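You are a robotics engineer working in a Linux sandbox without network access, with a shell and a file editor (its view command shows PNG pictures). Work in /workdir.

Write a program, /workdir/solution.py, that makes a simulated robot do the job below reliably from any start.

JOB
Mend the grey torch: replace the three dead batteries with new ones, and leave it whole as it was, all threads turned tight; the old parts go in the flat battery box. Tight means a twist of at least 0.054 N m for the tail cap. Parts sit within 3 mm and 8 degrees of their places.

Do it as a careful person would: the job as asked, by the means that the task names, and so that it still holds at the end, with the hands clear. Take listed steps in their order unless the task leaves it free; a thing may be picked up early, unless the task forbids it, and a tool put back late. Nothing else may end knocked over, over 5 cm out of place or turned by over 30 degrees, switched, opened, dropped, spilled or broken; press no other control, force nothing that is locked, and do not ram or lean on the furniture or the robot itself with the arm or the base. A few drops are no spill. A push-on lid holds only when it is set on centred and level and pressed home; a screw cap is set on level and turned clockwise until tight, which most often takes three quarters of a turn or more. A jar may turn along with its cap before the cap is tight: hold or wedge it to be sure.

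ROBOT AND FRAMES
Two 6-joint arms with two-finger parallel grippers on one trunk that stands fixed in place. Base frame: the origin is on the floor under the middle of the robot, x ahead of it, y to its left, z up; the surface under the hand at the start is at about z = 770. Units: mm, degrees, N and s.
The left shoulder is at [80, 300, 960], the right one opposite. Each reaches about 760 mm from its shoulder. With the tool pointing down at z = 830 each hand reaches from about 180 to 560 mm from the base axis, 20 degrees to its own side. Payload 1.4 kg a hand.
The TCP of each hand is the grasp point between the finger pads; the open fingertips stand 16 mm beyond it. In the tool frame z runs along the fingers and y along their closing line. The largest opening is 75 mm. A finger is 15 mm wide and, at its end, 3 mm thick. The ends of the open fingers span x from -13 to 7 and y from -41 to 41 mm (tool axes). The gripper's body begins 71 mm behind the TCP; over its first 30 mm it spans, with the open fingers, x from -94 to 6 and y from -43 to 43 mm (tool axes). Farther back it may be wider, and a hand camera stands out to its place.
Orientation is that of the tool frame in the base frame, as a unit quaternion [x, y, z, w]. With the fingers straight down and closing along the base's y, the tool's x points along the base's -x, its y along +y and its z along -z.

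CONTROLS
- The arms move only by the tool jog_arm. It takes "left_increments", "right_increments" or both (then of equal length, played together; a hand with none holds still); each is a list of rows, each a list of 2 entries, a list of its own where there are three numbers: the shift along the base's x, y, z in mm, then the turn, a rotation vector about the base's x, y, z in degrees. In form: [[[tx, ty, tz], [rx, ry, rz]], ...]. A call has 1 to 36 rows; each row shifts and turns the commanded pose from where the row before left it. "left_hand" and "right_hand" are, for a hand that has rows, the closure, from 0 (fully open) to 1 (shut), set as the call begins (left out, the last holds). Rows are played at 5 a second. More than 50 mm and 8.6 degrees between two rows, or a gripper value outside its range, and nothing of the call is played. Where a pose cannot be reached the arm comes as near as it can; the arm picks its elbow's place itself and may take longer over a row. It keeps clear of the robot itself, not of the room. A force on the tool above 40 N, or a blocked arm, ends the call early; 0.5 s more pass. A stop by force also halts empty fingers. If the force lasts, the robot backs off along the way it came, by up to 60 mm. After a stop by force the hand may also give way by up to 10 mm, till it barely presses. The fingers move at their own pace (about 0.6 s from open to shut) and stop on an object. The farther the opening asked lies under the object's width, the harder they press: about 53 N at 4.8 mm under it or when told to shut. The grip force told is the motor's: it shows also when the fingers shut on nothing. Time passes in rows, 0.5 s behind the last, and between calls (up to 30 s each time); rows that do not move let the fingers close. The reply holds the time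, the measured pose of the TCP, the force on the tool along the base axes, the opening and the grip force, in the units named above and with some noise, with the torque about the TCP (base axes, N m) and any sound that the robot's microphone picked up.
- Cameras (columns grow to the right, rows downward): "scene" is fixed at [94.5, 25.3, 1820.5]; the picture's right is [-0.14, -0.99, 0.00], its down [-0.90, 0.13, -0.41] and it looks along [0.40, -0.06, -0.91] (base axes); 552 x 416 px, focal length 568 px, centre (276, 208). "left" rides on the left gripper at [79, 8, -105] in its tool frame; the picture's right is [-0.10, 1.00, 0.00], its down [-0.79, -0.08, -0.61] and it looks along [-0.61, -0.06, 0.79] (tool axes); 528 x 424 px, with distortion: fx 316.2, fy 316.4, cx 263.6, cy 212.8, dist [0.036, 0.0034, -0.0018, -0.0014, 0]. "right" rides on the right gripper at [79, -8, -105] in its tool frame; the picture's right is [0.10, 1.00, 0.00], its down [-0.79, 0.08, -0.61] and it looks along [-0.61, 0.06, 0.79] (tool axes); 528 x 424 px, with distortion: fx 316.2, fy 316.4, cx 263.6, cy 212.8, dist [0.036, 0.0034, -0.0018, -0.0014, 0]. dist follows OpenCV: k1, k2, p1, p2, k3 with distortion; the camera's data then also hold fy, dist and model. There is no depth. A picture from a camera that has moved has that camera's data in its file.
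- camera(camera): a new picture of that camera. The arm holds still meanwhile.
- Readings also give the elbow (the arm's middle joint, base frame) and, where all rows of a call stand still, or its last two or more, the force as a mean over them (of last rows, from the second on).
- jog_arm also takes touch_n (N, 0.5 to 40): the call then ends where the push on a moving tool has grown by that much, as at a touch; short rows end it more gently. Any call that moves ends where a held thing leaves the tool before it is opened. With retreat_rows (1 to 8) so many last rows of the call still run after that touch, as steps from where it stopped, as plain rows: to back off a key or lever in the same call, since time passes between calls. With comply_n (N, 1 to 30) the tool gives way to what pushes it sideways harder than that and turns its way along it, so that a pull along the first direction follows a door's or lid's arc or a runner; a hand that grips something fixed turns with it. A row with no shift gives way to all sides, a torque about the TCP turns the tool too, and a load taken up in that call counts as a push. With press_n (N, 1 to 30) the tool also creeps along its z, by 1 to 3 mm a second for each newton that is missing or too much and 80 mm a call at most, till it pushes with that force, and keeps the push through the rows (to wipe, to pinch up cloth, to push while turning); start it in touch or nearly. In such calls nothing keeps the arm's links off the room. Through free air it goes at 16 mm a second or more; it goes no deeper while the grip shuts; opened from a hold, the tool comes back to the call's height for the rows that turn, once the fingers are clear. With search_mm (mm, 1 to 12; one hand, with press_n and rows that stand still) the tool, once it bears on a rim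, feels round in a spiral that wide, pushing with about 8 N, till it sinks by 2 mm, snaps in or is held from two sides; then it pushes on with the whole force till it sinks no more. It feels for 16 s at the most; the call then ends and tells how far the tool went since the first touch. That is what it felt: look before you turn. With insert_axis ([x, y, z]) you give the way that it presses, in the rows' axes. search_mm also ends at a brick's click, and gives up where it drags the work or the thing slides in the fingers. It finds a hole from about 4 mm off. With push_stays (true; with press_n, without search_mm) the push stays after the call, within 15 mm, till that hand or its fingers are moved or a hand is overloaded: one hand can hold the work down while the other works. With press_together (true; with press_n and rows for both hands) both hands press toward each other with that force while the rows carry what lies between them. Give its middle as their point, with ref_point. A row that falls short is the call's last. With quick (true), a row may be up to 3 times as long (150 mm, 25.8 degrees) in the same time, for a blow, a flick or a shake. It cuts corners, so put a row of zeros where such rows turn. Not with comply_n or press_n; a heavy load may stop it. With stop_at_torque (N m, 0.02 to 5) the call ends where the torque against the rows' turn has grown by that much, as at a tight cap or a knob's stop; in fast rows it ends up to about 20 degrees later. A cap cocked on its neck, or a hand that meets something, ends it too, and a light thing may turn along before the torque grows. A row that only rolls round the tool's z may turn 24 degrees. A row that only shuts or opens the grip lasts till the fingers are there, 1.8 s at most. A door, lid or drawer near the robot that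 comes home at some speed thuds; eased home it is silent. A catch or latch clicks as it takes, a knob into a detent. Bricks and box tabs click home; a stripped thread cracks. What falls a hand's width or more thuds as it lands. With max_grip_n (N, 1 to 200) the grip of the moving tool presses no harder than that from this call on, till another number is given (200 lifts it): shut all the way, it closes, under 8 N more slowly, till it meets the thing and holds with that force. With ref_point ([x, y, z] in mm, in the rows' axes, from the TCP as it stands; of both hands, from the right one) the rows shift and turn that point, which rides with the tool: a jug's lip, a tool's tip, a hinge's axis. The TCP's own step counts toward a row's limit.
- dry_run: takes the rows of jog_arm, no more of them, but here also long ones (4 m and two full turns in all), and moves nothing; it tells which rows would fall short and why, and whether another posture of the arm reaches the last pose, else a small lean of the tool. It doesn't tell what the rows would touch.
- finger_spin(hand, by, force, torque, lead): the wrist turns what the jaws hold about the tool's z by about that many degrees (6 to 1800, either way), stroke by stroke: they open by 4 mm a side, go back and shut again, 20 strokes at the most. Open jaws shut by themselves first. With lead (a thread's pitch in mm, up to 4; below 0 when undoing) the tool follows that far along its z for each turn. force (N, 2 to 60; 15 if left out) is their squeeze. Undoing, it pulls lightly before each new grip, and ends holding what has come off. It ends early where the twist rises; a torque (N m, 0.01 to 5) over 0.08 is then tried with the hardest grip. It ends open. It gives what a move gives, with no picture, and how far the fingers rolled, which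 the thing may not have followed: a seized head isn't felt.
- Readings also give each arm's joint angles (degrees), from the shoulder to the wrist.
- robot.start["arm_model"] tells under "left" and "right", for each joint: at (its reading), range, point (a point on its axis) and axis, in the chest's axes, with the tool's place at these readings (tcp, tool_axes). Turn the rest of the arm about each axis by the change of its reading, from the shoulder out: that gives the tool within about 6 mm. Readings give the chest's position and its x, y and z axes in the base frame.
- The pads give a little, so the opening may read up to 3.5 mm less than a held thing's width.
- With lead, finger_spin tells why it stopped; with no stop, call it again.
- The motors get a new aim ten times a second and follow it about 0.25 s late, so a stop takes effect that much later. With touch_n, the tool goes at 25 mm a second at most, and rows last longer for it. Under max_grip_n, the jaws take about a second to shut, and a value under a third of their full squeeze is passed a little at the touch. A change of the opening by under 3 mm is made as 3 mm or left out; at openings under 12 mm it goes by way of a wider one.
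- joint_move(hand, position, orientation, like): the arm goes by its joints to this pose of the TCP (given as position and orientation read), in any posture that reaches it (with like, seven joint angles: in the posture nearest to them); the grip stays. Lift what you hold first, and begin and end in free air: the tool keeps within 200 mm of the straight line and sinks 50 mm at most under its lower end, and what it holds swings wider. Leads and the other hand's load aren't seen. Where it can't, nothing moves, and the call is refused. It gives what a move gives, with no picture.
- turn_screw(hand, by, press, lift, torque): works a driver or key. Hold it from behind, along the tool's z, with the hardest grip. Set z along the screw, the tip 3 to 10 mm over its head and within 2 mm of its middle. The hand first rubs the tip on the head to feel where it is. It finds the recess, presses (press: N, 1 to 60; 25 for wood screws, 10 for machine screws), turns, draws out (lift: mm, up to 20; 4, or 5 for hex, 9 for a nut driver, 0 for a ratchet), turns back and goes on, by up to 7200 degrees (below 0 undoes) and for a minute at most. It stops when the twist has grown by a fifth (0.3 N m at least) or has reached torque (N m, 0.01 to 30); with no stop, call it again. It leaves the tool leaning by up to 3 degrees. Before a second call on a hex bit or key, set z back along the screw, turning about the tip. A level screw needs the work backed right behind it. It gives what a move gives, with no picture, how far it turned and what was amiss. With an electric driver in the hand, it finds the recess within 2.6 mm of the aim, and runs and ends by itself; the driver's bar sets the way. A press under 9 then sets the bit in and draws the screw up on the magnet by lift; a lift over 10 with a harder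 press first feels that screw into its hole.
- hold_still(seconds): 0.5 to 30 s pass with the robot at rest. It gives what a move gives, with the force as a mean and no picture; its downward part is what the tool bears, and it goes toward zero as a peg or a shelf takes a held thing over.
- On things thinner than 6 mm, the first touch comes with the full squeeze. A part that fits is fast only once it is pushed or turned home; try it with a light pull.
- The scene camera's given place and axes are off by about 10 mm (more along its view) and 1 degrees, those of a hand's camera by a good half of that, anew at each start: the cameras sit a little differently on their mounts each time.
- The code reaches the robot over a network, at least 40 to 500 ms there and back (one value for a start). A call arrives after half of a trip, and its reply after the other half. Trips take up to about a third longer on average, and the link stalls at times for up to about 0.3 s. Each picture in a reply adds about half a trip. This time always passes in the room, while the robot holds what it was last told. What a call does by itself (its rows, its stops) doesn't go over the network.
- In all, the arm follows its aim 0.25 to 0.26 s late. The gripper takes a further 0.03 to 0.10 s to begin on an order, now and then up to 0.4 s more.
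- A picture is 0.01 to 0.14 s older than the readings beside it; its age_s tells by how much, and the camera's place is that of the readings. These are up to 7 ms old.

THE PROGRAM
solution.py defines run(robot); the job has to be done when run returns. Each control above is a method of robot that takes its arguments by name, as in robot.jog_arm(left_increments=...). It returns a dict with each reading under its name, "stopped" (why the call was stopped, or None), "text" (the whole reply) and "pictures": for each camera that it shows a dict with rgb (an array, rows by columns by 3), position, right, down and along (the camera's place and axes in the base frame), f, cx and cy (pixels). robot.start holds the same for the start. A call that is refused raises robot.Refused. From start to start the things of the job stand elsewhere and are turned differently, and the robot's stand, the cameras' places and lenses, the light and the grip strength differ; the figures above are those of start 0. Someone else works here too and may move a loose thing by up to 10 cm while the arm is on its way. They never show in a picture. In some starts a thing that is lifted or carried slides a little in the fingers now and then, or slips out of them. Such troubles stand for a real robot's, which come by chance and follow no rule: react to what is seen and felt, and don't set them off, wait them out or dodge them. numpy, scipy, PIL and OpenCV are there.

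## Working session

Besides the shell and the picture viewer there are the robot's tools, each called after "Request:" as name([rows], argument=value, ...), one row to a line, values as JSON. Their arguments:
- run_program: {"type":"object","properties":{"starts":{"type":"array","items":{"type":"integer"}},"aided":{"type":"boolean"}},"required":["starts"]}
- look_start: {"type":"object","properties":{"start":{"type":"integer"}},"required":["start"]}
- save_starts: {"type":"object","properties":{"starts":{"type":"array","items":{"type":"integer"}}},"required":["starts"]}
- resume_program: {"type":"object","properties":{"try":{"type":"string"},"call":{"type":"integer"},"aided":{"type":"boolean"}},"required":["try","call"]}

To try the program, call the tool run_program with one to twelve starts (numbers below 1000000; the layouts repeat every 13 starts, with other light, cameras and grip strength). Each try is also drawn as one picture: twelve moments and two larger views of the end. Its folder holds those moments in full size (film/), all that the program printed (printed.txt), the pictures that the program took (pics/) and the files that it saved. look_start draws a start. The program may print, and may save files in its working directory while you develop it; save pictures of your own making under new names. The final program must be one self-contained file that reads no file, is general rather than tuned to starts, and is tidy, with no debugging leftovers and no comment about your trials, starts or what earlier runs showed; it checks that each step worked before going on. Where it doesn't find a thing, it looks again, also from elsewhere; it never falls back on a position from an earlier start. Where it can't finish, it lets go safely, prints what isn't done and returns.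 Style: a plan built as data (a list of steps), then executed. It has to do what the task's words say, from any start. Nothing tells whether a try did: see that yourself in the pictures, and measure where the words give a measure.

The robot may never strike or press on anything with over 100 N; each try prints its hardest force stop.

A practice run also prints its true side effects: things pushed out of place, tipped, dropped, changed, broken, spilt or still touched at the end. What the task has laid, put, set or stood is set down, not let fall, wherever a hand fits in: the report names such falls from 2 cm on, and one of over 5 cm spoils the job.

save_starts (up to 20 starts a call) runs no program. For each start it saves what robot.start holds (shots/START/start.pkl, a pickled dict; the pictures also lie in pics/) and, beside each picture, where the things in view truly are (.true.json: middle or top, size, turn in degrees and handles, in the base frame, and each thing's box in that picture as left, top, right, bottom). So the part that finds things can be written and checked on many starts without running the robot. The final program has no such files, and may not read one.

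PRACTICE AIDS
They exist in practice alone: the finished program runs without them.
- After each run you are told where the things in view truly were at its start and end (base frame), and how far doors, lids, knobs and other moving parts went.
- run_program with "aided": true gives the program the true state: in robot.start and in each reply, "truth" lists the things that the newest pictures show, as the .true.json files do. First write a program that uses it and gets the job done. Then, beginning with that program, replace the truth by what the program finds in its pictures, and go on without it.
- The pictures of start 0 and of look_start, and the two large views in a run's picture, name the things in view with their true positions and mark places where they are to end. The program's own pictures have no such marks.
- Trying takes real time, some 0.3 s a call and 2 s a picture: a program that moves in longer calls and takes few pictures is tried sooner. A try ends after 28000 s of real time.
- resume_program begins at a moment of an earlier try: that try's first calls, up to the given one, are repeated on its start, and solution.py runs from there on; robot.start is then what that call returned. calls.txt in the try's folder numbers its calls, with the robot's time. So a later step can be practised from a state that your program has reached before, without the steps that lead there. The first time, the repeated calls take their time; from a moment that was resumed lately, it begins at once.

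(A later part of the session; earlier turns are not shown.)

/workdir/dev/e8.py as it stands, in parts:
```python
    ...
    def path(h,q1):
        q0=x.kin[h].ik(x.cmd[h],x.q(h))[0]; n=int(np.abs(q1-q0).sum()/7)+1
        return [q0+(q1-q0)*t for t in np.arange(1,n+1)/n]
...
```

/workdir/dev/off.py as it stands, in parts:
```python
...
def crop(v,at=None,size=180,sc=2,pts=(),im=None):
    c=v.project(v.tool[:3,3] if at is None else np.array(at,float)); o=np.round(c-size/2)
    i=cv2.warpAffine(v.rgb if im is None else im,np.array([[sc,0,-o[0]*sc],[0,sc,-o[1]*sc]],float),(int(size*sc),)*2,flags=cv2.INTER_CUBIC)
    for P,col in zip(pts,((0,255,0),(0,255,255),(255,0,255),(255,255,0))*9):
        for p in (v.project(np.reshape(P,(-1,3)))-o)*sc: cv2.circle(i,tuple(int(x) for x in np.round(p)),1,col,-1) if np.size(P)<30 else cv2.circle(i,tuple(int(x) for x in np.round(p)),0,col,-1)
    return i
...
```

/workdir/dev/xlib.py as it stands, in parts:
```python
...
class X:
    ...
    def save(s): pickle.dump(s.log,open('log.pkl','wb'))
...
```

Request:
run_program(starts=[110,111,112,113,114,115,116,117,118,119])

```text
start 110: the program ran to its end; ended at 2044 s after 1125 calls; force stops 0; side effects: none; picture: runs/057_start110/film.png
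truly, at the start (base frame, mm): torch middle [454.0, -13.0, 822.0], turned -92.0 degrees; new white battery middle [399.0, 288.0, 798.0], turned 151.0 degrees; new white battery middle [400.0, 243.0, 798.0], turned 151.0 degrees; new white battery middle [401.0, 198.0, 798.0], turned 151.0 degrees; tail cap middle [454.0, -13.0, 867.0], turned -92.0 degrees; lower case middle [415.0, -355.0, 796.0], turned -90.0 degrees; battery stand middle [418.0, 243.0, 781.0], turned -89.0 degrees; dynamo middle [415.0, -220.0, 791.0], turned -90.0 degrees; assembly board middle [355.0, -355.0, 779.0], turned -90.0 degrees; upper case middle [305.0, -355.0, 792.0], turned -90.0 degrees; middle gear middle [310.0, -220.0, 786.0], turned -90.0 degrees; small gear middle [415.0, -155.0, 788.0], turned -90.0 degrees; untested alkaline battery middle [539.0, -317.0, 779.0], turned 157.0 degrees; test battery box middle [542.0, -330.0, 791.0], turned -95.0 degrees; untested alkaline battery middle [550.0, -295.0, 779.0], turned -3.0 degrees; untested alkaline battery middle [542.0, -356.0, 779.0], turned 17.0 degrees
truly, at the end (base frame, mm): torch middle [457.0, -12.0, 822.0], turned 14.0 degrees; tail cap middle [457.0, -12.0, 867.0], turned -105.0 degrees; dead battery middle [595.0, -208.0, 779.0], turned -98.0 degrees; dead battery middle [572.0, -145.0, 779.0], turned 179.0 degrees; upper case middle [305.0, -355.0, 792.0], turned -90.0 degrees; assembly board middle [355.0, -355.0, 779.0], turned -90.0 degrees; middle gear middle [310.0, -220.0, 786.0], turned -90.0 degrees; lower case middle [415.0, -355.0, 796.0], turned -90.0 degrees; dynamo middle [415.0, -220.0, 791.0], turned -90.0 degrees; battery stand middle [418.0, 243.0, 781.0], turned -89.0 degrees; drive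 gear middle [310.0, -155.0, 792.0], turned -90.0 degrees; small gear middle [415.0, -155.0, 788.0], turned -90.0 degrees; lamp board middle [415.0, -490.0, 794.0], turned -90.0 degrees; winding crank middle [305.0, -522.0, 790.0], turned -90.0 degrees; storage cell middle [325.0, -103.0, 789.0], turned -90.0 degrees; storage cell middle [405.0, -103.0, 789.0], turned -90.0 degrees
truly, parts that move: grey torch button slides from 0 (shut) to 2 (open) mm: -0 at the start, -0 to -0 on the way, -0 at the end; grey torch zoom head slides from 0 (shut) to 14 (open) mm: 0 at the start, 0 to 0.5 on the way, 0.4 at the end; grey torch carrier third contact spring slides from 0 (shut) to 3 (open) mm: 1.2 at the start, -0 to 1.9 on the way, 1.5 at the end; grey torch carrier first contact spring slides from 0 (shut) to 3 (open) mm: 1.5 at the start, -0 to 2.2 on the way, 1.2 at the end; grey torch carrier second contact spring slides from 0 (shut) to 3 (open) mm: 1.5 at the start, -0 to 1.9 on the way, 1.2 at the end; test key slides from 0 (shut) to 2 (open) mm: -0 at the start, -0 to -0 on the way, -0 at the end; tester contact spring slides from 0 (shut) to 3 (open) mm: -0 at the start, -0 to -0 on the way, -0 at the end
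The tail cap stops at a twist of 0.29 N m.
The torch is mended, and its dead cells are in the flat battery box.

start 111: the program ran to its end; ended at 1749 s after 1097 calls; force stops 0; side effects: none; picture: runs/057_start111/film.png
truly, at the start (base frame, mm): torch middle [357.0, 90.0, 822.0], turned -37.0 degrees; new white battery middle [373.0, 336.0, 798.0], turned 141.0 degrees; new white battery middle [366.0, 291.0, 798.0], turned 141.0 degrees; new white battery middle [360.0, 247.0, 798.0], turned 141.0 degrees; flat battery box top [520.0, -107.0, 773.0], turned -76.0 degrees; lower case middle [365.0, -305.0, 796.0], turned -90.0 degrees; battery stand middle [384.0, 289.0, 781.0], turned -98.0 degrees; test battery box middle [492.0, -280.0, 791.0], turned -95.0 degrees; assembly board middle [305.0, -305.0, 779.0], turned -90.0 degrees; untested alkaline battery middle [492.0, -306.0, 779.0], turned 17.0 degrees; untested alkaline battery middle [489.0, -267.0, 779.0], turned 157.0 degrees; untested alkaline battery middle [500.0, -245.0, 779.0], turned -3.0 degrees; lamp board middle [365.0, -440.0, 794.0], turned -90.0 degrees; upper case middle [255.0, -305.0, 792.0], turned -90.0 degrees; dynamo middle [365.0, -170.0, 791.0], turned -90.0 degrees; rechargeable battery box middle [525.0, -416.0, 791.0], turned -104.0 degrees
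truly, at the end (base frame, mm): torch middle [359.0, 91.0, 822.0], turned 55.0 degrees; tail cap middle [359.0, 91.0, 867.0], turned -151.0 degrees; dead battery middle [505.0, -79.0, 779.0], turned 27.0 degrees; upper case middle [255.0, -305.0, 792.0], turned -90.0 degrees; assembly board middle [305.0, -305.0, 779.0], turned -90.0 degrees; lower case middle [365.0, -305.0, 796.0], turned -90.0 degrees; battery stand middle [385.0, 290.0, 781.0], turned -98.0 degrees; lamp board middle [365.0, -440.0, 794.0], turned -90.0 degrees; middle gear middle [260.0, -170.0, 786.0], turned -90.0 degrees; winding crank middle [255.0, -472.0, 790.0], turned -90.0 degrees; dynamo middle [365.0, -170.0, 791.0], turned -90.0 degrees; grey torch button middle [359.0, 91.0, 875.0], slid to -0.0 (shut 0.0, open 2.0); front lens middle [365.0, -500.0, 794.0], turned -90.0 degrees; test battery box middle [492.0, -280.0, 791.0], turned -95.0 degrees; untested alkaline battery middle [492.0, -306.0, 779.0], turned 17.0 degrees; untested alkaline battery middle [489.0, -267.0, 779.0], turned 157.0 degrees
truly, parts that move: grey torch button slides from 0 (shut) to 2 (open) mm: -0 at the start, -0 to -0 on the way, -0 at the end; grey torch zoom head slides from 0 (shut) to 14 (open) mm: 0 at the start, 0 to 0.5 on the way, 0.5 at the end; test key slides from 0 (shut) to 2 (open) mm: -0 at the start, -0 to -0 on the way, -0 at the end; tester contact spring slides from 0 (shut) to 3 (open) mm: -0 at the start, -0 to -0 on the way, -0 at the end; grey torch carrier first contact spring slides from 0 (shut) to 3 (open) mm: 1.2 at the start, -0 to 2.2 on the way, 1.2 at the end; grey torch carrier second contact spring slides from 0 (shut) to 3 (open) mm: 1.2 at the start, -0 to 2.1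 on the way, 1.5 at the end; grey torch carrier third contact spring slides from 0 (shut) to 3 (open) mm: 1.2 at the start, -0 to 2.3 on the way, 1.2 at the end
The tail cap stops at a twist of 0.42 N m.
The torch is mended, and its dead cells are in the flat battery box.

start 112: the program ran to its end; ended at 2104 s after 1105 calls; force stops 0; side effects: none; picture: runs/057_start112/film.png
truly, at the start (base frame, mm): torch middle [289.0, 167.0, 822.0], turned -109.0 degrees; new white battery middle [367.0, 214.0, 798.0], turned 139.0 degrees; new white battery middle [358.0, 169.0, 798.0], turned 139.0 degrees; new white battery middle [350.0, 125.0, 798.0], turned 139.0 degrees; tail cap middle [289.0, 167.0, 867.0], turned -109.0 degrees; dynamo middle [365.0, -320.0, 791.0], turned -90.0 degrees; small gear middle [365.0, -255.0, 788.0], turned -90.0 degrees; storage cell middle [355.0, -203.0, 789.0], turned -90.0 degrees; flat alkaline battery middle [522.0, -308.0, 800.0], turned -131.0 degrees; flat alkaline battery middle [522.0, -308.0, 789.0], turned 72.0 degrees; flat battery box middle [521.0, -308.0, 791.0], turned -81.0 degrees; flat zinc carbon battery middle [521.0, -308.0, 779.0], turned -111.0 degrees; battery stand middle [376.0, 166.0, 781.0], turned -100.0 degrees; middle gear middle [260.0, -320.0, 786.0], turned -90.0 degrees; grey torch button middle [289.0, 167.0, 875.0], slid to -0.0 (shut 0.0, open 2.0); drive gear middle [260.0, -255.0, 792.0], turned -90.0 degrees
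truly, at the end (base frame, mm): torch middle [290.0, 169.0, 823.0], turned -47.0 degrees; tail cap middle [290.0, 169.0, 868.0], turned 116.0 degrees; dead battery middle [518.0, -341.0, 779.0], turned 10.0 degrees; dead battery middle [554.0, -322.0, 779.0], turned -77.0 degrees; dead battery middle [519.0, -278.0, 779.0], turned -155.0 degrees; flat battery box top [523.0, -307.0, 773.0], turned -79.0 degrees; grey torch button middle [290.0, 169.0, 875.0], slid to -0.0 (shut 0.0, open 2.0); middle gear middle [260.0, -320.0, 786.0], turned -90.0 degrees; dynamo middle [365.0, -320.0, 791.0], turned -90.0 degrees; drive gear middle [260.0, -255.0, 792.0], turned -90.0 degrees; small gear middle [365.0, -255.0, 788.0], turned -90.0 degrees; storage cell middle [275.0, -203.0, 789.0], turned -90.0 degrees; storage cell middle [355.0, -203.0, 789.0], turned -90.0 degrees; upper case middle [255.0, -455.0, 792.0], turned -90.0 degrees; lower case middle [365.0, -455.0, 796.0], turned -90.0 degrees; assembly board middle [305.0, -455.0, 779.0], turned -90.0 degrees
truly, parts that move: grey torch button slides from 0 (shut) to 2 (open) mm: -0 at the start, -0 to -0 on the way, -0 at the end; grey torch zoom head slides from 0 (shut) to 14 (open) mm: 0 at the start, 0 to 0.8 on the way, 0.8 at the end; grey torch carrier third contact spring slides from 0 (shut) to 3 (open) mm: 1.2 at the start, -0 to 2.1 on the way, 1.5 at the end; grey torch carrier second contact spring slides from 0 (shut) to 3 (open) mm: 1.5 at the start, -0 to 2 on the way, 1.2 at the end; grey torch carrier first contact spring slides from 0 (shut) to 3 (open) mm: 1.2 at the start, -0 to 2.1 on the way, 1.2 at the end; test key slides from 0 (shut) to 2 (open) mm: -0 at the start, -0 to -0 on the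 way, -0 at the end; tester contact spring slides from 0 (shut) to 3 (open) mm: -0 at the start, -0 to -0 on the way, -0 at the end
The tail cap stops at a twist of 0.46 N m.
The torch is mended, and its dead cells are in the flat battery box.

start 113: the program ran to its end; ended at 1907 s after 1237 calls; force stops 0; side effects: none; picture: runs/057_start113/film.png
truly, at the start (base frame, mm): torch middle [437.0, -102.0, 822.0], turned -75.0 degrees; new white battery middle [355.0, 121.0, 798.0], turned 145.0 degrees; new white battery middle [351.0, 76.0, 798.0], turned 145.0 degrees; new white battery middle [348.0, 31.0, 798.0], turned 145.0 degrees; tail cap middle [437.0, -102.0, 867.0], turned -75.0 degrees; small gear middle [365.0, -305.0, 788.0], turned -90.0 degrees; storage cell middle [355.0, -253.0, 789.0], turned -90.0 degrees; dynamo middle [365.0, -370.0, 791.0], turned -90.0 degrees; flat alkaline battery middle [510.0, -355.0, 800.0], turned -139.0 degrees; flat alkaline battery middle [510.0, -355.0, 789.0], turned 64.0 degrees; flat battery box middle [509.0, -355.0, 791.0], turned -89.0 degrees; storage cell middle [275.0, -253.0, 789.0], turned -90.0 degrees; flat zinc carbon battery middle [510.0, -355.0, 779.0], turned -120.0 degrees; drive gear middle [260.0, -305.0, 792.0], turned -90.0 degrees; grey torch button middle [437.0, -102.0, 875.0], slid to -0.0 (shut 0.0, open 2.0); untested alkaline battery middle [489.0, -467.0, 779.0], turned 157.0 degrees
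truly, at the end (base frame, mm): torch middle [435.0, -104.0, 822.0], turned 140.0 degrees; tail cap middle [435.0, -104.0, 867.0], turned -45.0 degrees; dead battery middle [503.0, -324.0, 779.0], turned -167.0 degrees; dead battery middle [503.0, -394.0, 779.0], turned 1.0 degrees; dead battery middle [539.0, -376.0, 779.0], turned -89.0 degrees; drive gear middle [260.0, -305.0, 792.0], turned -90.0 degrees; storage cell middle [275.0, -253.0, 789.0], turned -90.0 degrees; middle gear middle [260.0, -370.0, 786.0], turned -90.0 degrees; small gear middle [365.0, -305.0, 788.0], turned -90.0 degrees; storage cell middle [355.0, -253.0, 789.0], turned -90.0 degrees; dynamo middle [365.0, -370.0, 791.0], turned -90.0 degrees; upper case middle [255.0, -505.0, 792.0], turned -90.0 degrees; assembly board middle [305.0, -505.0, 779.0], turned -90.0 degrees; lower case middle [365.0, -505.0, 796.0], turned -90.0 degrees; grey torch button middle [435.0, -104.0, 875.0], slid to -0.0 (shut 0.0, open 2.0); flat alkaline battery middle [509.0, -355.0, 800.0], turned -139.0 degrees
truly, parts that move: grey torch button slides from 0 (shut) to 2 (open) mm: -0 at the start, -0 to -0 on the way, -0 at the end; grey torch zoom head slides from 0 (shut) to 14 (open) mm: 0 at the start, 0 to 0.5 on the way, 0.1 at the end; grey torch carrier first contact spring slides from 0 (shut) to 3 (open) mm: 1.2 at the start, -0 to 2.3 on the way, 1.2 at the end; grey torch carrier third contact spring slides from 0 (shut) to 3 (open) mm: 1.2 at the start, -0 to 1.9 on the way, 1.2 at the end; grey torch carrier second contact spring slides from 0 (shut) to 3 (open) mm: 1.2 at the start, -0 to 2 on the way, 1.4 at the end; test key slides from 0 (shut) to 2 (open) mm: -0 at the start, -0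 to -0 on the way, -0 at the end; tester contact spring slides from 0 (shut) to 3 (open) mm: -0 at the start, -0 to -0 on the way, -0 at the end
put the carrier back: the carrier does not go into the torch
The tail cap stops at a twist of 0.27 N m.
The torch is mended, and its dead cells are in the flat battery box.

start 114: the program ran to its end; ended at 2317 s after 1259 calls; force stops 0; side effects: none; picture: runs/057_start114/film.png
truly, at the start (base frame, mm): torch middle [355.0, 210.0, 822.0], turned -110.0 degrees; new white battery middle [420.0, 257.0, 798.0], turned 177.0 degrees; new white battery middle [440.0, 217.0, 798.0], turned 177.0 degrees; new white battery middle [461.0, 177.0, 798.0], turned 177.0 degrees; tail cap middle [355.0, 210.0, 867.0], turned -110.0 degrees; grey torch button middle [355.0, 210.0, 875.0], slid to -0.0 (shut 0.0, open 2.0); upper case middle [355.0, -355.0, 792.0], turned -90.0 degrees; assembly board middle [405.0, -355.0, 779.0], turned -90.0 degrees; lower case middle [465.0, -355.0, 796.0], turned -90.0 degrees; middle gear middle [360.0, -220.0, 786.0], turned -90.0 degrees; grey torch zoom head middle [355.0, 210.0, 786.0], slid to 0.0 (shut 0.0, open 14.0); battery stand middle [457.0, 225.0, 781.0], turned -63.0 degrees; dynamo middle [465.0, -220.0, 791.0], turned -90.0 degrees; drive gear middle [360.0, -155.0, 792.0], turned -90.0 degrees; small gear middle [465.0, -155.0, 788.0], turned -90.0 degrees; lamp board middle [465.0, -490.0, 794.0], turned -90.0 degrees
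truly, at the end (base frame, mm): torch middle [356.0, 212.0, 822.0], turned 68.0 degrees; tail cap middle [356.0, 212.0, 867.0], turned -143.0 degrees; dead battery middle [582.0, -220.0, 779.0], turned -165.0 degrees; dead battery middle [574.0, -163.0, 779.0], turned 17.0 degrees; dead battery middle [613.0, -209.0, 779.0], turned -73.0 degrees; flat battery box top [585.0, -192.0, 773.0], turned -81.0 degrees; grey torch button middle [356.0, 212.0, 875.0], slid to -0.0 (shut 0.0, open 2.0); upper case middle [355.0, -355.0, 792.0], turned -90.0 degrees; grey torch zoom head middle [356.0, 212.0, 786.0], slid to 0.4 (shut 0.0, open 14.0); middle gear middle [360.0, -220.0, 786.0], turned -90.0 degrees; assembly board middle [405.0, -355.0, 779.0], turned -90.0 degrees; lower case middle [465.0, -355.0, 796.0], turned -90.0 degrees; battery stand middle [457.0, 226.0, 781.0], turned -63.0 degrees; drive gear middle [360.0, -155.0, 792.0], turned -90.0 degrees; dynamo middle [465.0, -220.0, 791.0], turned -90.0 degrees; winding crank middle [355.0, -522.0, 790.0], turned -90.0 degrees
truly, parts that move: grey torch button slides from 0 (shut) to 2 (open) mm: -0 at the start, -0 to -0 on the way, -0 at the end; grey torch zoom head slides from 0 (shut) to 14 (open) mm: 0 at the start, 0 to 0.5 on the way, 0.4 at the end; grey torch carrier first contact spring slides from 0 (shut) to 3 (open) mm: 1.2 at the start, -0 to 2.2 on the way, 1.2 at the end; grey torch carrier second contact spring slides from 0 (shut) to 3 (open) mm: 1.2 at the start, -0 to 1.9 on the way, 1.2 at the end; grey torch carrier third contact spring slides from 0 (shut) to 3 (open) mm: 1.2 at the start, -0 to 2.3 on the way, 1.2 at the end; test key slides from 0 (shut) to 2 (open) mm: -0 at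 the start, -0 to -0 on the way, -0 at the end
The tail cap stops at a twist of 0.34 N m.
box dead cell 1: the right hand does not get to the dead cell
The torch is mended, and its dead cells are in the flat battery box.

start 115: the program ran to its end; ended at 1875 s after 1165 calls; force stops 0; side effects: none; picture: runs/057_start115/film.png
truly, at the start (base frame, mm): torch middle [263.0, 151.0, 822.0], turned -61.0 degrees; new white battery middle [371.0, 320.0, 798.0], turned 150.0 degrees; new white battery middle [372.0, 275.0, 798.0], turned 150.0 degrees; new white battery middle [372.0, 230.0, 798.0], turned 150.0 degrees; tail cap middle [263.0, 151.0, 867.0], turned -61.0 degrees; lower case middle [365.0, -305.0, 796.0], turned -90.0 degrees; battery stand middle [390.0, 275.0, 781.0], turned -90.0 degrees; test battery box middle [492.0, -280.0, 791.0], turned -95.0 degrees; untested alkaline battery middle [492.0, -306.0, 779.0], turned 17.0 degrees; assembly board middle [305.0, -305.0, 779.0], turned -90.0 degrees; untested alkaline battery middle [489.0, -267.0, 779.0], turned 157.0 degrees; untested alkaline battery middle [500.0, -245.0, 779.0], turned -3.0 degrees; lamp board middle [365.0, -440.0, 794.0], turned -90.0 degrees; dynamo middle [365.0, -170.0, 791.0], turned -90.0 degrees; upper case middle [255.0, -305.0, 792.0], turned -90.0 degrees; flat alkaline battery middle [505.0, -161.0, 800.0], turned -135.0 degrees
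truly, at the end (base frame, mm): torch middle [263.0, 153.0, 822.0], turned 106.0 degrees; tail cap middle [263.0, 153.0, 867.0], turned -114.0 degrees; dead battery middle [534.0, -177.0, 779.0], turned 98.0 degrees; upper case middle [255.0, -305.0, 792.0], turned -90.0 degrees; assembly board middle [305.0, -305.0, 779.0], turned -90.0 degrees; lower case middle [365.0, -305.0, 796.0], turned -90.0 degrees; grey torch button middle [263.0, 153.0, 875.0], slid to -0.0 (shut 0.0, open 2.0); lamp board middle [365.0, -440.0, 794.0], turned -90.0 degrees; battery stand middle [393.0, 275.0, 781.0], turned -89.0 degrees; winding crank middle [255.0, -472.0, 790.0], turned -90.0 degrees; middle gear middle [260.0, -170.0, 786.0], turned -90.0 degrees; dynamo middle [365.0, -170.0, 791.0], turned -90.0 degrees; grey torch zoom head middle [263.0, 153.0, 786.0], slid to 0.0 (shut 0.0, open 14.0); front lens middle [365.0, -500.0, 794.0], turned -90.0 degrees; untested alkaline battery middle [492.0, -306.0, 779.0], turned 17.0 degrees; test battery box middle [492.0, -280.0, 791.0], turned -95.0 degrees
truly, parts that move: grey torch button slides from 0 (shut) to 2 (open) mm: -0 at the start, -0 to -0 on the way, -0 at the end; grey torch zoom head slides from 0 (shut) to 14 (open) mm: 0 at the start, 0 to 0.3 on the way, 0 at the end; grey torch carrier second contact spring slides from 0 (shut) to 3 (open) mm: 1.2 at the start, -0 to 2.3 on the way, 1.5 at the end; grey torch carrier third contact spring slides from 0 (shut) to 3 (open) mm: 1.4 at the start, -0 to 2.2 on the way, 1.2 at the end; grey torch carrier first contact spring slides from 0 (shut) to 3 (open) mm: 1.5 at the start, -0 to 2.2 on the way, 1.2 at the end; test key slides from 0 (shut) to 2 (open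) mm: -0 at the start, -0 to -0 on the way, -0 at the end; tester contact spring slides from 0 (shut) to 3 (open) mm: -0 at the start, -0 to -0 on the way, -0 at the end
The tail cap stops at a twist of 0.42 N m.
The torch is mended, and its dead cells are in the flat battery box.

start 116: the program ran to its end; ended at 1550 s after 1039 calls; force stops 0; side effects: none; picture: runs/057_start116/film.png
truly, at the start (base frame, mm): torch middle [395.0, -94.0, 822.0], turned -40.0 degrees; new white battery middle [349.0, 178.0, 798.0], turned 145.0 degrees; tail cap middle [395.0, -94.0, 867.0], turned -40.0 degrees; dynamo middle [365.0, -320.0, 791.0], turned -90.0 degrees; small gear middle [365.0, -255.0, 788.0], turned -90.0 degrees; storage cell middle [355.0, -203.0, 789.0], turned -90.0 degrees; flat alkaline battery middle [515.0, -302.0, 800.0], turned -124.0 degrees; flat alkaline battery middle [514.0, -301.0, 789.0], turned 79.0 degrees; flat battery box middle [514.0, -301.0, 791.0], turned -74.0 degrees; flat zinc carbon battery middle [514.0, -301.0, 779.0], turned -105.0 degrees; middle gear middle [260.0, -320.0, 786.0], turned -90.0 degrees; untested alkaline battery middle [500.0, -395.0, 779.0], turned -3.0 degrees; drive gear middle [260.0, -255.0, 792.0], turned -90.0 degrees; lower case middle [365.0, -455.0, 796.0], turned -90.0 degrees; untested alkaline battery middle [489.0, -417.0, 779.0], turned 157.0 degrees; storage cell middle [275.0, -203.0, 789.0], turned -90.0 degrees
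truly, at the end (base frame, mm): battery carrier middle [301.0, 302.0, 782.0], turned 91.0 degrees; new white battery middle [299.0, 303.0, 788.0], turned -179.0 degrees; new white battery middle [303.0, 296.0, 779.0], turned 1.0 degrees; tail cap middle [356.0, 418.0, 779.0], turned 138.0 degrees; dead battery middle [367.0, -49.0, 775.0], turned -180.0 degrees; grey torch carrier first contact spring middle [323.0, 304.0, 789.0], slid to 1.2 (shut 0.0, open 3.0); middle gear middle [260.0, -320.0, 786.0], turned -90.0 degrees; drive gear middle [260.0, -255.0, 792.0], turned -90.0 degrees; dynamo middle [365.0, -320.0, 791.0], turned -90.0 degrees; grey torch button middle [356.0, 418.0, 787.0], slid to -0.0 (shut 0.0, open 2.0); storage cell middle [275.0, -203.0, 789.0], turned -90.0 degrees; small gear middle [365.0, -255.0, 788.0], turned -90.0 degrees; upper case middle [255.0, -455.0, 792.0], turned -90.0 degrees; storage cell middle [355.0, -203.0, 789.0], turned -90.0 degrees; assembly board middle [305.0, -455.0, 779.0], turned -90.0 degrees; lower case middle [365.0, -455.0, 796.0], turned -90.0 degrees
truly, parts that move: grey torch button slides from 0 (shut) to 2 (open) mm: -0 at the start, -0 to -0 on the way, -0 at the end; grey torch zoom head slides from 0 (shut) to 14 (open) mm: 0 at the start, 0 to 0.1 on the way, 0.1 at the end; grey torch carrier third contact spring slides from 0 (shut) to 3 (open) mm: 1.2 at the start, -0 to 2.3 on the way, 1.2 at the end; grey torch carrier second contact spring slides from 0 (shut) to 3 (open) mm: 1.2 at the start, -0 to 2.1 on the way, 1.5 at the end; grey torch carrier first contact spring slides from 0 (shut) to 3 (open) mm: 1.2 at the start, -0 to 1.9 on the way, 1.2 at the end
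put the carrier back: the torch is not where it should be
put the carrier back: the right hand got no proper hold of the torch
put the carrier back: the right hand got no proper hold of the torch
put the carrier back: the right hand got no proper hold of the torch
put the carrier back: the right hand got no proper hold of the torch
put the carrier back: the right hand got no proper hold of the torch
put the carrier back: the right hand got no proper hold of the torch
put the carrier back: the right hand got no proper hold of the torch
put the carrier back: the right hand got no proper hold of the torch
Not done: put the carrier back; screw the tail cap tight; free the right hand; find the flat battery box; box dead cell 1; box dead cell 2; box dead cell 3; stand the torch up in its place; take the hands clear

start 117: the program ran to its end; ended at 2103 s after 1292 calls; force stops 0; side effects: none; picture: runs/057_start117/film.png
truly, at the start (base frame, mm): torch middle [439.0, -51.0, 822.0], turned -120.0 degrees; new white battery middle [485.0, 164.0, 798.0], turned 160.0 degrees; new white battery middle [493.0, 120.0, 798.0], turned 160.0 degrees; new white battery middle [501.0, 76.0, 798.0], turned 160.0 degrees; tail cap middle [439.0, -51.0, 867.0], turned -120.0 degrees; flat battery box top [659.0, -355.0, 773.0], turned -75.0 degrees; drive gear middle [410.0, -305.0, 792.0], turned -90.0 degrees; storage cell middle [425.0, -253.0, 789.0], turned -90.0 degrees; middle gear middle [410.0, -370.0, 786.0], turned -90.0 degrees; storage cell middle [505.0, -253.0, 789.0], turned -90.0 degrees; small gear middle [515.0, -305.0, 788.0], turned -90.0 degrees; dynamo middle [515.0, -370.0, 791.0], turned -90.0 degrees; upper case middle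 [405.0, -505.0, 792.0], turned -90.0 degrees; assembly board middle [455.0, -505.0, 779.0], turned -90.0 degrees; battery stand middle [511.0, 123.0, 781.0], turned -80.0 degrees; lower case middle [515.0, -505.0, 796.0], turned -90.0 degrees
truly, at the end (base frame, mm): torch middle [442.0, -52.0, 822.0], turned -127.0 degrees; tail cap middle [442.0, -52.0, 867.0], turned 84.0 degrees; dead battery middle [686.0, -368.0, 779.0], turned 111.0 degrees; flat battery box top [659.0, -355.0, 773.0], turned -75.0 degrees; drive gear middle [410.0, -305.0, 792.0], turned -90.0 degrees; middle gear middle [410.0, -370.0, 786.0], turned -90.0 degrees; storage cell middle [425.0, -253.0, 789.0], turned -90.0 degrees; upper case middle [405.0, -505.0, 792.0], turned -90.0 degrees; storage cell middle [505.0, -253.0, 789.0], turned -90.0 degrees; small gear middle [515.0, -305.0, 788.0], turned -90.0 degrees; dynamo middle [515.0, -370.0, 791.0], turned -90.0 degrees; assembly board middle [455.0, -505.0, 779.0], turned -90.0 degrees; grey torch button middle [442.0, -52.0, 875.0], slid to -0.0 (shut 0.0, open 2.0); lower case middle [515.0, -505.0, 796.0], turned -90.0 degrees; battery stand middle [516.0, 123.0, 781.0], turned -80.0 degrees; grey torch zoom head middle [442.0, -52.0, 786.0], slid to 0.3 (shut 0.0, open 14.0)
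truly, parts that move: grey torch zoom head slides from 0 (shut) to 14 (open) mm: 0 at the start, 0 to 0.5 on the way, 0.3 at the end; grey torch button slides from 0 (shut) to 2 (open) mm: -0 at the start, -0 to -0 on the way, -0 at the end; grey torch carrier first contact spring slides from 0 (shut) to 3 (open) mm: 1.2 at the start, -0 to 2.1 on the way, 1.5 at the end; grey torch carrier third contact spring slides from 0 (shut) to 3 (open) mm: 1.2 at the start, -0 to 2.1 on the way, 1.2 at the end; grey torch carrier second contact spring slides from 0 (shut) to 3 (open) mm: 1.2 at the start, -0 to 2.1 on the way, 1.2 at the end; tester contact spring slides from 0 (shut) to 3 (open) mm: -0 at the start, -0 to -0 on the way, -0 at the end; test key slides from 0 (shut) to 2 (open) mm: -0 at the start, -0 to -0 on the way, -0 at the end
take out the carrier: the left hand finds no free way
pull out dead cell 1: it cannot be seen which way round a dead cell lies
The tail cap stops at a twist of 0.23 N m.
box dead cell 1: the dead cell is not where it should be
The torch is mended, and its dead cells are in the flat battery box.

start 118: the program ran to its end; ended at 1991 s after 1130 calls; force stops 0; side effects: none; picture: runs/057_start118/film.png
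truly, at the start (base frame, mm): torch middle [342.0, 147.0, 822.0], turned -41.0 degrees; new white battery middle [408.0, 299.0, 798.0], turned 150.0 degrees; new white battery middle [409.0, 254.0, 798.0], turned 150.0 degrees; new white battery middle [410.0, 209.0, 798.0], turned 150.0 degrees; tail cap middle [342.0, 147.0, 867.0], turned -41.0 degrees; lower case middle [415.0, -355.0, 796.0], turned -90.0 degrees; battery stand middle [427.0, 254.0, 781.0], turned -89.0 degrees; assembly board middle [355.0, -355.0, 779.0], turned -90.0 degrees; dynamo middle [415.0, -220.0, 791.0], turned -90.0 degrees; upper case middle [305.0, -355.0, 792.0], turned -90.0 degrees; middle gear middle [310.0, -220.0, 786.0], turned -90.0 degrees; grey torch button middle [342.0, 147.0, 875.0], slid to -0.0 (shut 0.0, open 2.0); untested alkaline battery middle [539.0, -317.0, 779.0], turned 157.0 degrees; test battery box middle [542.0, -330.0, 791.0], turned -95.0 degrees; small gear middle [415.0, -155.0, 788.0], turned -90.0 degrees; untested alkaline battery middle [550.0, -295.0, 779.0], turned -3.0 degrees
truly, at the end (base frame, mm): torch middle [343.0, 146.0, 822.0], turned 70.0 degrees; tail cap middle [343.0, 146.0, 867.0], turned -49.0 degrees; dead battery middle [566.0, -235.0, 779.0], turned 20.0 degrees; dead battery middle [587.0, -209.0, 779.0], turned -62.0 degrees; flat battery box top [557.0, -197.0, 773.0], turned -70.0 degrees; upper case middle [305.0, -355.0, 792.0], turned -90.0 degrees; assembly board middle [355.0, -355.0, 779.0], turned -90.0 degrees; grey torch button middle [343.0, 146.0, 875.0], slid to -0.0 (shut 0.0, open 2.0); middle gear middle [310.0, -220.0, 786.0], turned -90.0 degrees; lower case middle [415.0, -355.0, 796.0],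 turned -90.0 degrees; dynamo middle [415.0, -220.0, 791.0], turned -90.0 degrees; battery stand middle [428.0, 253.0, 781.0], turned -88.0 degrees; drive gear middle [310.0, -155.0, 792.0], turned -90.0 degrees; grey torch zoom head middle [343.0, 146.0, 786.0], slid to 0.3 (shut 0.0, open 14.0); small gear middle [415.0, -155.0, 788.0], turned -90.0 degrees; lamp board middle [415.0, -490.0, 794.0], turned -90.0 degrees
truly, parts that move: grey torch button slides from 0 (shut) to 2 (open) mm: -0 at the start, -0 to -0 on the way, -0 at the end; grey torch zoom head slides from 0 (shut) to 14 (open) mm: 0 at the start, 0 to 0.3 on the way, 0.3 at the end; test key slides from 0 (shut) to 2 (open) mm: -0 at the start, -0 to -0 on the way, -0 at the end; grey torch carrier first contact spring slides from 0 (shut) to 3 (open) mm: 1.2 at the start, -0 to 1.8 on the way, 1.2 at the end; grey torch carrier second contact spring slides from 0 (shut) to 3 (open) mm: 1.2 at the start, -0 to 2.1 on the way, 1.2 at the end; grey torch carrier third contact spring slides from 0 (shut) to 3 (open) mm: 1.2 at the start, -0 to 2.3 on the way, 1.5 at the end; tester contact spring slides from 0 (shut) to 3 (open) mm: -0 at the start, -0 to -0 on the way, -0 at the end
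pull out dead cell 2: the left hand got no proper hold of the dead cell
The tail cap stops at a twist of 0.31 N m.
The torch is mended, and its dead cells are in the flat battery box.

start 119: the program ran to its end; ended at 1796 s after 1146 calls; force stops 0; side effects: none; picture: runs/057_start119/film.png
truly, at the start (base frame, mm): torch middle [351.0, 87.0, 822.0], turned -59.0 degrees; new white battery middle [325.0, 300.0, 798.0], turned 153.0 degrees; new white battery middle [328.0, 255.0, 798.0], turned 153.0 degrees; new white battery middle [330.0, 210.0, 798.0], turned 153.0 degrees; tail cap middle [351.0, 87.0, 867.0], turned -59.0 degrees; lower case middle [365.0, -355.0, 796.0], turned -90.0 degrees; battery stand middle [346.0, 256.0, 781.0], turned -87.0 degrees; dynamo middle [365.0, -220.0, 791.0], turned -90.0 degrees; untested alkaline battery middle [489.0, -317.0, 779.0], turned 157.0 degrees; test battery box middle [492.0, -330.0, 791.0], turned -95.0 degrees; untested alkaline battery middle [500.0, -295.0, 779.0], turned -3.0 degrees; untested alkaline battery middle [492.0, -356.0, 779.0], turned 17.0 degrees; assembly board middle [305.0, -355.0, 779.0], turned -90.0 degrees; small gear middle [365.0, -155.0, 788.0], turned -90.0 degrees; flat battery box middle [498.0, -178.0, 791.0], turned -59.0 degrees; rechargeable battery middle [528.0, -441.0, 779.0], turned -38.0 degrees
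truly, at the end (base frame, mm): torch middle [351.0, 87.0, 822.0], turned 47.0 degrees; tail cap middle [351.0, 87.0, 868.0], turned -93.0 degrees; dead battery middle [510.0, -212.0, 779.0], turned -146.0 degrees; dead battery middle [476.0, -155.0, 779.0], turned 45.0 degrees; dead battery middle [532.0, -182.0, 779.0], turned -54.0 degrees; upper case middle [255.0, -355.0, 792.0], turned -90.0 degrees; assembly board middle [305.0, -355.0, 779.0], turned -90.0 degrees; lower case middle [365.0, -355.0, 796.0], turned -90.0 degrees; battery stand middle [347.0, 256.0, 781.0], turned -87.0 degrees; middle gear middle [260.0, -220.0, 786.0], turned -90.0 degrees; dynamo middle [365.0, -220.0, 791.0], turned -90.0 degrees; drive gear middle [260.0, -155.0, 792.0], turned -90.0 degrees; small gear middle [365.0, -155.0, 788.0], turned -90.0 degrees; grey torch button middle [351.0, 87.0, 875.0], slid to -0.0 (shut 0.0, open 2.0); lamp board middle [365.0, -490.0, 794.0], turned -90.0 degrees; storage cell middle [275.0, -103.0, 789.0], turned -90.0 degrees
truly, parts that move: grey torch button slides from 0 (shut) to 2 (open) mm: -0 at the start, -0 to -0 on the way, -0 at the end; grey torch zoom head slides from 0 (shut) to 14 (open) mm: 0 at the start, 0 to 0.5 on the way, 0.5 at the end; tester contact spring slides from 0 (shut) to 3 (open) mm: -0 at the start, -0 to -0 on the way, -0 at the end; grey torch carrier third contact spring slides from 0 (shut) to 3 (open) mm: 1.2 at the start, -0 to 1.9 on the way, 1.2 at the end; grey torch carrier second contact spring slides from 0 (shut) to 3 (open) mm: 1.2 at the start, -0 to 2.2 on the way, 1.2 at the end; grey torch carrier first contact spring slides from 0 (shut) to 3 (open) mm: 1.5 at the start, -0 to 2.1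 on the way, 1.2 at the end; test key slides from 0 (shut) to 2 (open) mm: -0 at the start, -0 to -0 on the way, -0 at the end
The tail cap stops at a twist of 0.35 N m.
The torch is mended, and its dead cells are in the flat battery box.
```

```bash
cd /workdir
cat > dev/t118.py <<'EOF'
import sys, glob, os
from PIL import Image, ImageDraw
num=lambda f:int(os.path.basename(f).split('_')[0])
pre=sys.argv[1]; starts=sys.argv[2:]
im=Image.new('RGB',(528*3,330*((len(starts)+2)//3)))
for i,s in enumerate(starts):
    f=sorted(glob.glob(f'/workdir/runs/{pre}_start{s}/pics/*_right.png'),key=num)[-1]
    p=Image.open(f).convert('RGB').point(lambda v:255*(v/255)**.65).crop((180,0,528,218)).resize((528,330),Image.BICUBIC); ImageDraw.Draw(p).text((4,4),s+' '+os.path.basename(f),fill=(255,255,0))
    im.paste(p,(i%3*528,i//3*330))
im.save('/workdir/v/a.png')
EOF
python3 dev/t118.py 057 110 111 112 113 114 115 117 118 119
```

```text
(no output)
```

View /workdir/v/a.png

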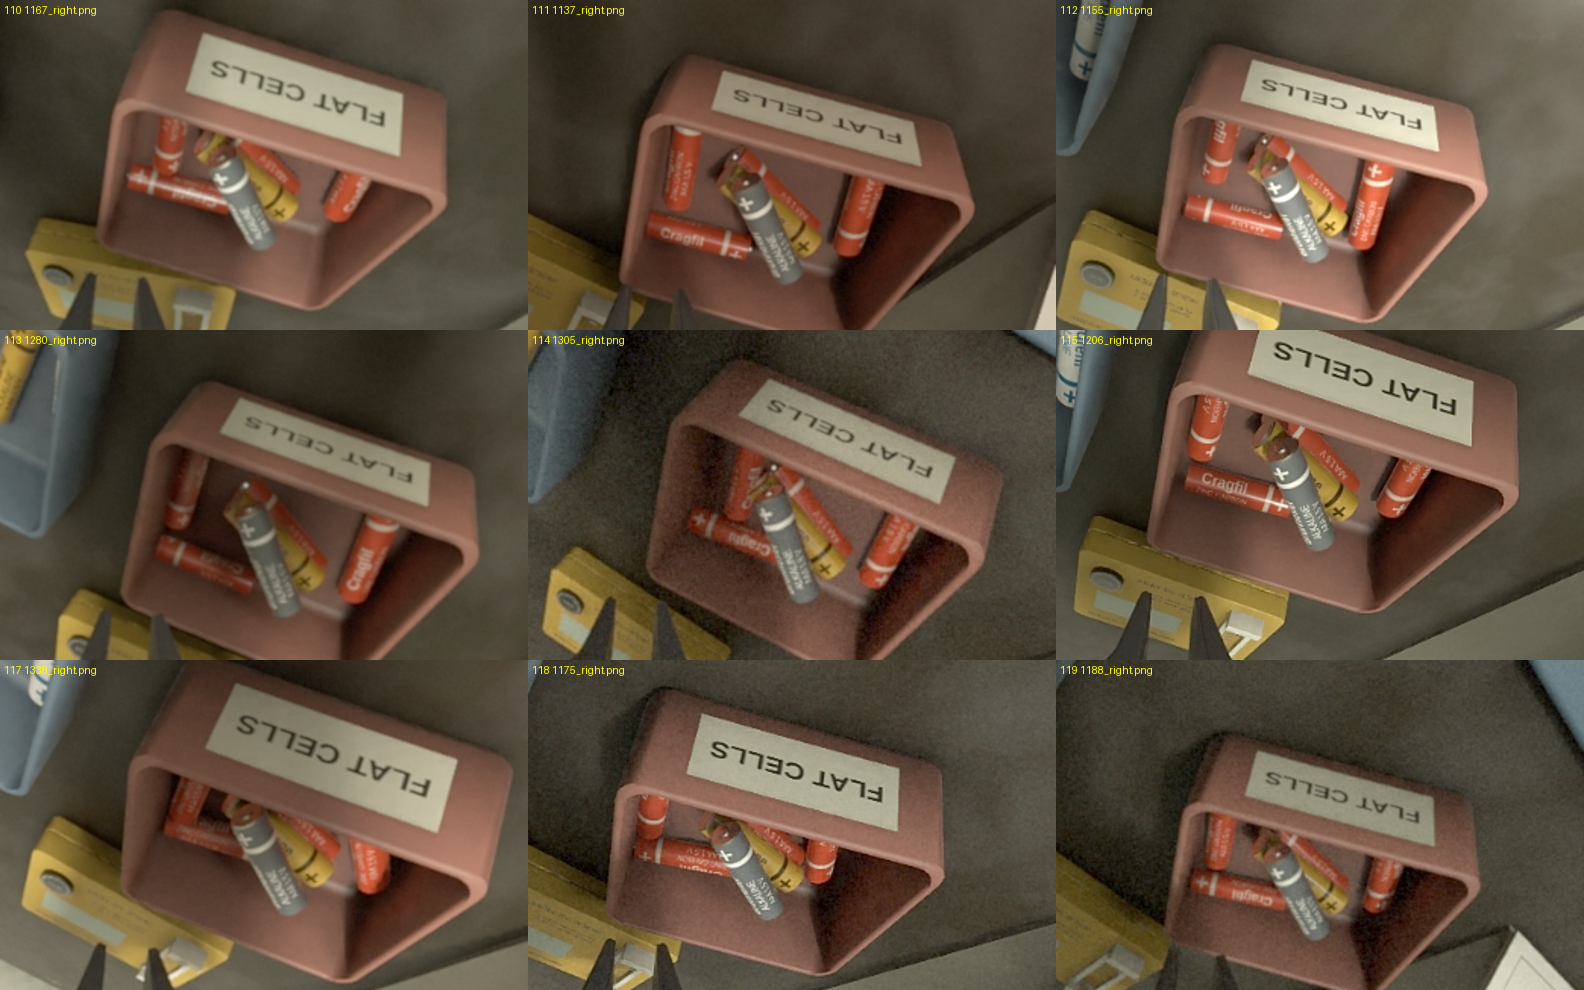

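```bash
cd /workdir; cmp solution.py final_057.py && echo same; wc solution.py; ls runs | tail -12; cat runs/057_start116/printed.txt | head -40; ls runs/057_start116/pics | grep png | sort -n | tail -40; cat dev/rng.py
```

```text
same
  2621  15307 127561 solution.py
055_start102
056_start102
057_start110
057_start111
057_start112
057_start113
057_start114
057_start115
057_start116
057_start117
057_start118
057_start119
put the carrier back: the torch is not where it should be
put the carrier back: the right hand got no proper hold of the torch
put the carrier back: the right hand got no proper hold of the torch
put the carrier back: the right hand got no proper hold of the torch
put the carrier back: the right hand got no proper hold of the torch
put the carrier back: the right hand got no proper hold of the torch
put the carrier back: the right hand got no proper hold of the torch
put the carrier back: the right hand got no proper hold of the torch
put the carrier back: the right hand got no proper hold of the torch
Not done: put the carrier back; screw the tail cap tight; free the right hand; find the flat battery box; box dead cell 1; box dead cell 2; box dead cell 3; stand the torch up in its place; take the hands clear
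860_right.png
867_right.png
869_right.png
871_right.png
874_right.png
876_right.png
878_right.png
890_right.png
893_right.png
895_right.png
908_left.png
919_left.png
922_left.png
925_left.png
930_left.png
945_right.png
947_right.png
949_right.png
964_right.png
966_right.png
968_right.png
982_right.png
984_right.png
986_right.png
998_left.png
1008_left.png
1011_left.png
1013_left.png
1020_left.png
1036_right.png
1038_right.png
1040_right.png
1053_right.png
1055_right.png
1057_right.png
1072_right.png
1074_right.png
1076_right.png
1083_left.png
1095_left.png
import sys, glob, os
from PIL import Image, ImageDraw
run, lo, hi, cols = sys.argv[1], int(sys.argv[2]), int(sys.argv[3]), int(sys.argv[4])
num = lambda f: int(os.path.basename(f).split('_')[0])
fs = sorted([f for f in glob.glob(f'/workdir/runs/{run}/pics/*.png') if lo <= num(f) <= hi], key=num)
w, h = 1584//cols, int(1584//cols*424/528)
im = Image.new('RGB', (w*cols, h*((len(fs)+cols-1)//cols)))
for i, f in enumerate(fs):
    p = Image.open(f).convert('RGB').resize((w, h)); ImageDraw.Draw(p).text((4, 4), os.path.basename(f), fill=(255,255,0))
    im.paste(p, (i%cols*w, i//cols*h))
im.save('/workdir/v/a.png')
```

```bash
cd /workdir; ls runs/057_start116/pics | grep png | sort -n | tr '\n' ' '; python3 dev/rng.py 057_start116 800 970 5
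```

```text
000_left.png 000_right.png 000_scene.png 005_left.png 007_left.png 011_left.png 014_left.png 016_left.png 019_left.png 021_left.png 024_left.png 026_left.png 029_left.png 031_left.png 034_left.png 036_left.png 039_left.png 042_left.png 045_left.png 051_right.png 053_right.png 057_right.png 060_right.png 062_right.png 065_right.png 067_right.png 070_right.png 072_right.png 074_right.png 077_right.png 079_right.png 081_right.png 084_right.png 086_right.png 089_right.png 093_right.png 095_right.png 097_right.png 100_left.png 102_left.png 104_left.png 109_left.png 112_left.png 116_left.png 128_left.png 131_right.png 134_right.png 136_right.png 154_right.png 157_left.png 159_left.png 169_left.png 183_left.png 198_left.png 210_left.png 223_left.png 239_left.png 247_right.png 250_left.png 252_left.png 256_left.png 273_left.png 281_left.png 284_right.png 299_right.png 305_left.png 308_right.png 311_right.png 314_right.png 323_right.png 328_right.png 331_left.png 335_left.png 340_right.png 355_left.png 358_left.png 370_left.png 374_left.png 377_left.png 379_left.png 386_left.png 396_left.png 397_right.png 400_left.png 402_left.png 404_left.png 410_left.png 414_right.png 417_left.png 420_left.png 423_left.png 424_right.png 449_right.png 461_right.png 462_right.png 467_right.png 471_left.png 474_left.png 477_left.png 489_left.png 492_right.png 494_right.png 496_right.png 506_right.png 512_right.png 515_left.png 517_left.png 520_right.png 533_left.png 536_left.png 552_left.png 556_left.png 559_left.png 562_left.png 570_left.png 580_left.png 581_right.png 585_left.png 587_left.png 589_left.png 593_left.png 597_right.png 599_left.png 602_left.png 606_left.png 607_right.png 635_right.png 648_right.png 649_right.png 652_right.png 655_left.png 660_left.png 662_left.png 678_left.png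 681_right.png 683_right.png 685_right.png 694_right.png 698_right.png 702_left.png 705_left.png 708_right.png 723_left.png 727_left.png 740_left.png 743_left.png 746_left.png 749_left.png 755_left.png 768_left.png 769_right.png 772_left.png 776_left.png 779_left.png 783_left.png 786_right.png 789_left.png 794_left.png 795_left.png 796_right.png 820_right.png 833_right.png 838_right.png 841_left.png 843_left.png 848_left.png 860_right.png 867_right.png 869_right.png 871_right.png 874_right.png 876_right.png 878_right.png 890_right.png 893_right.png 895_right.png 908_left.png 919_left.png 922_left.png 925_left.png 930_left.png 945_right.png 947_right.png 949_right.png 964_right.png 966_right.png 968_right.png 982_right.png 984_right.png 986_right.png 998_left.png 1008_left.png 1011_left.png 1013_left.png 1020_left.png 1036_right.png 1038_right.png 1040_right.png 1053_right.png 1055_right.png 1057_right.png 1072_right.png 1074_right.png 1076_right.png 1083_left.png 1095_left.png 
```

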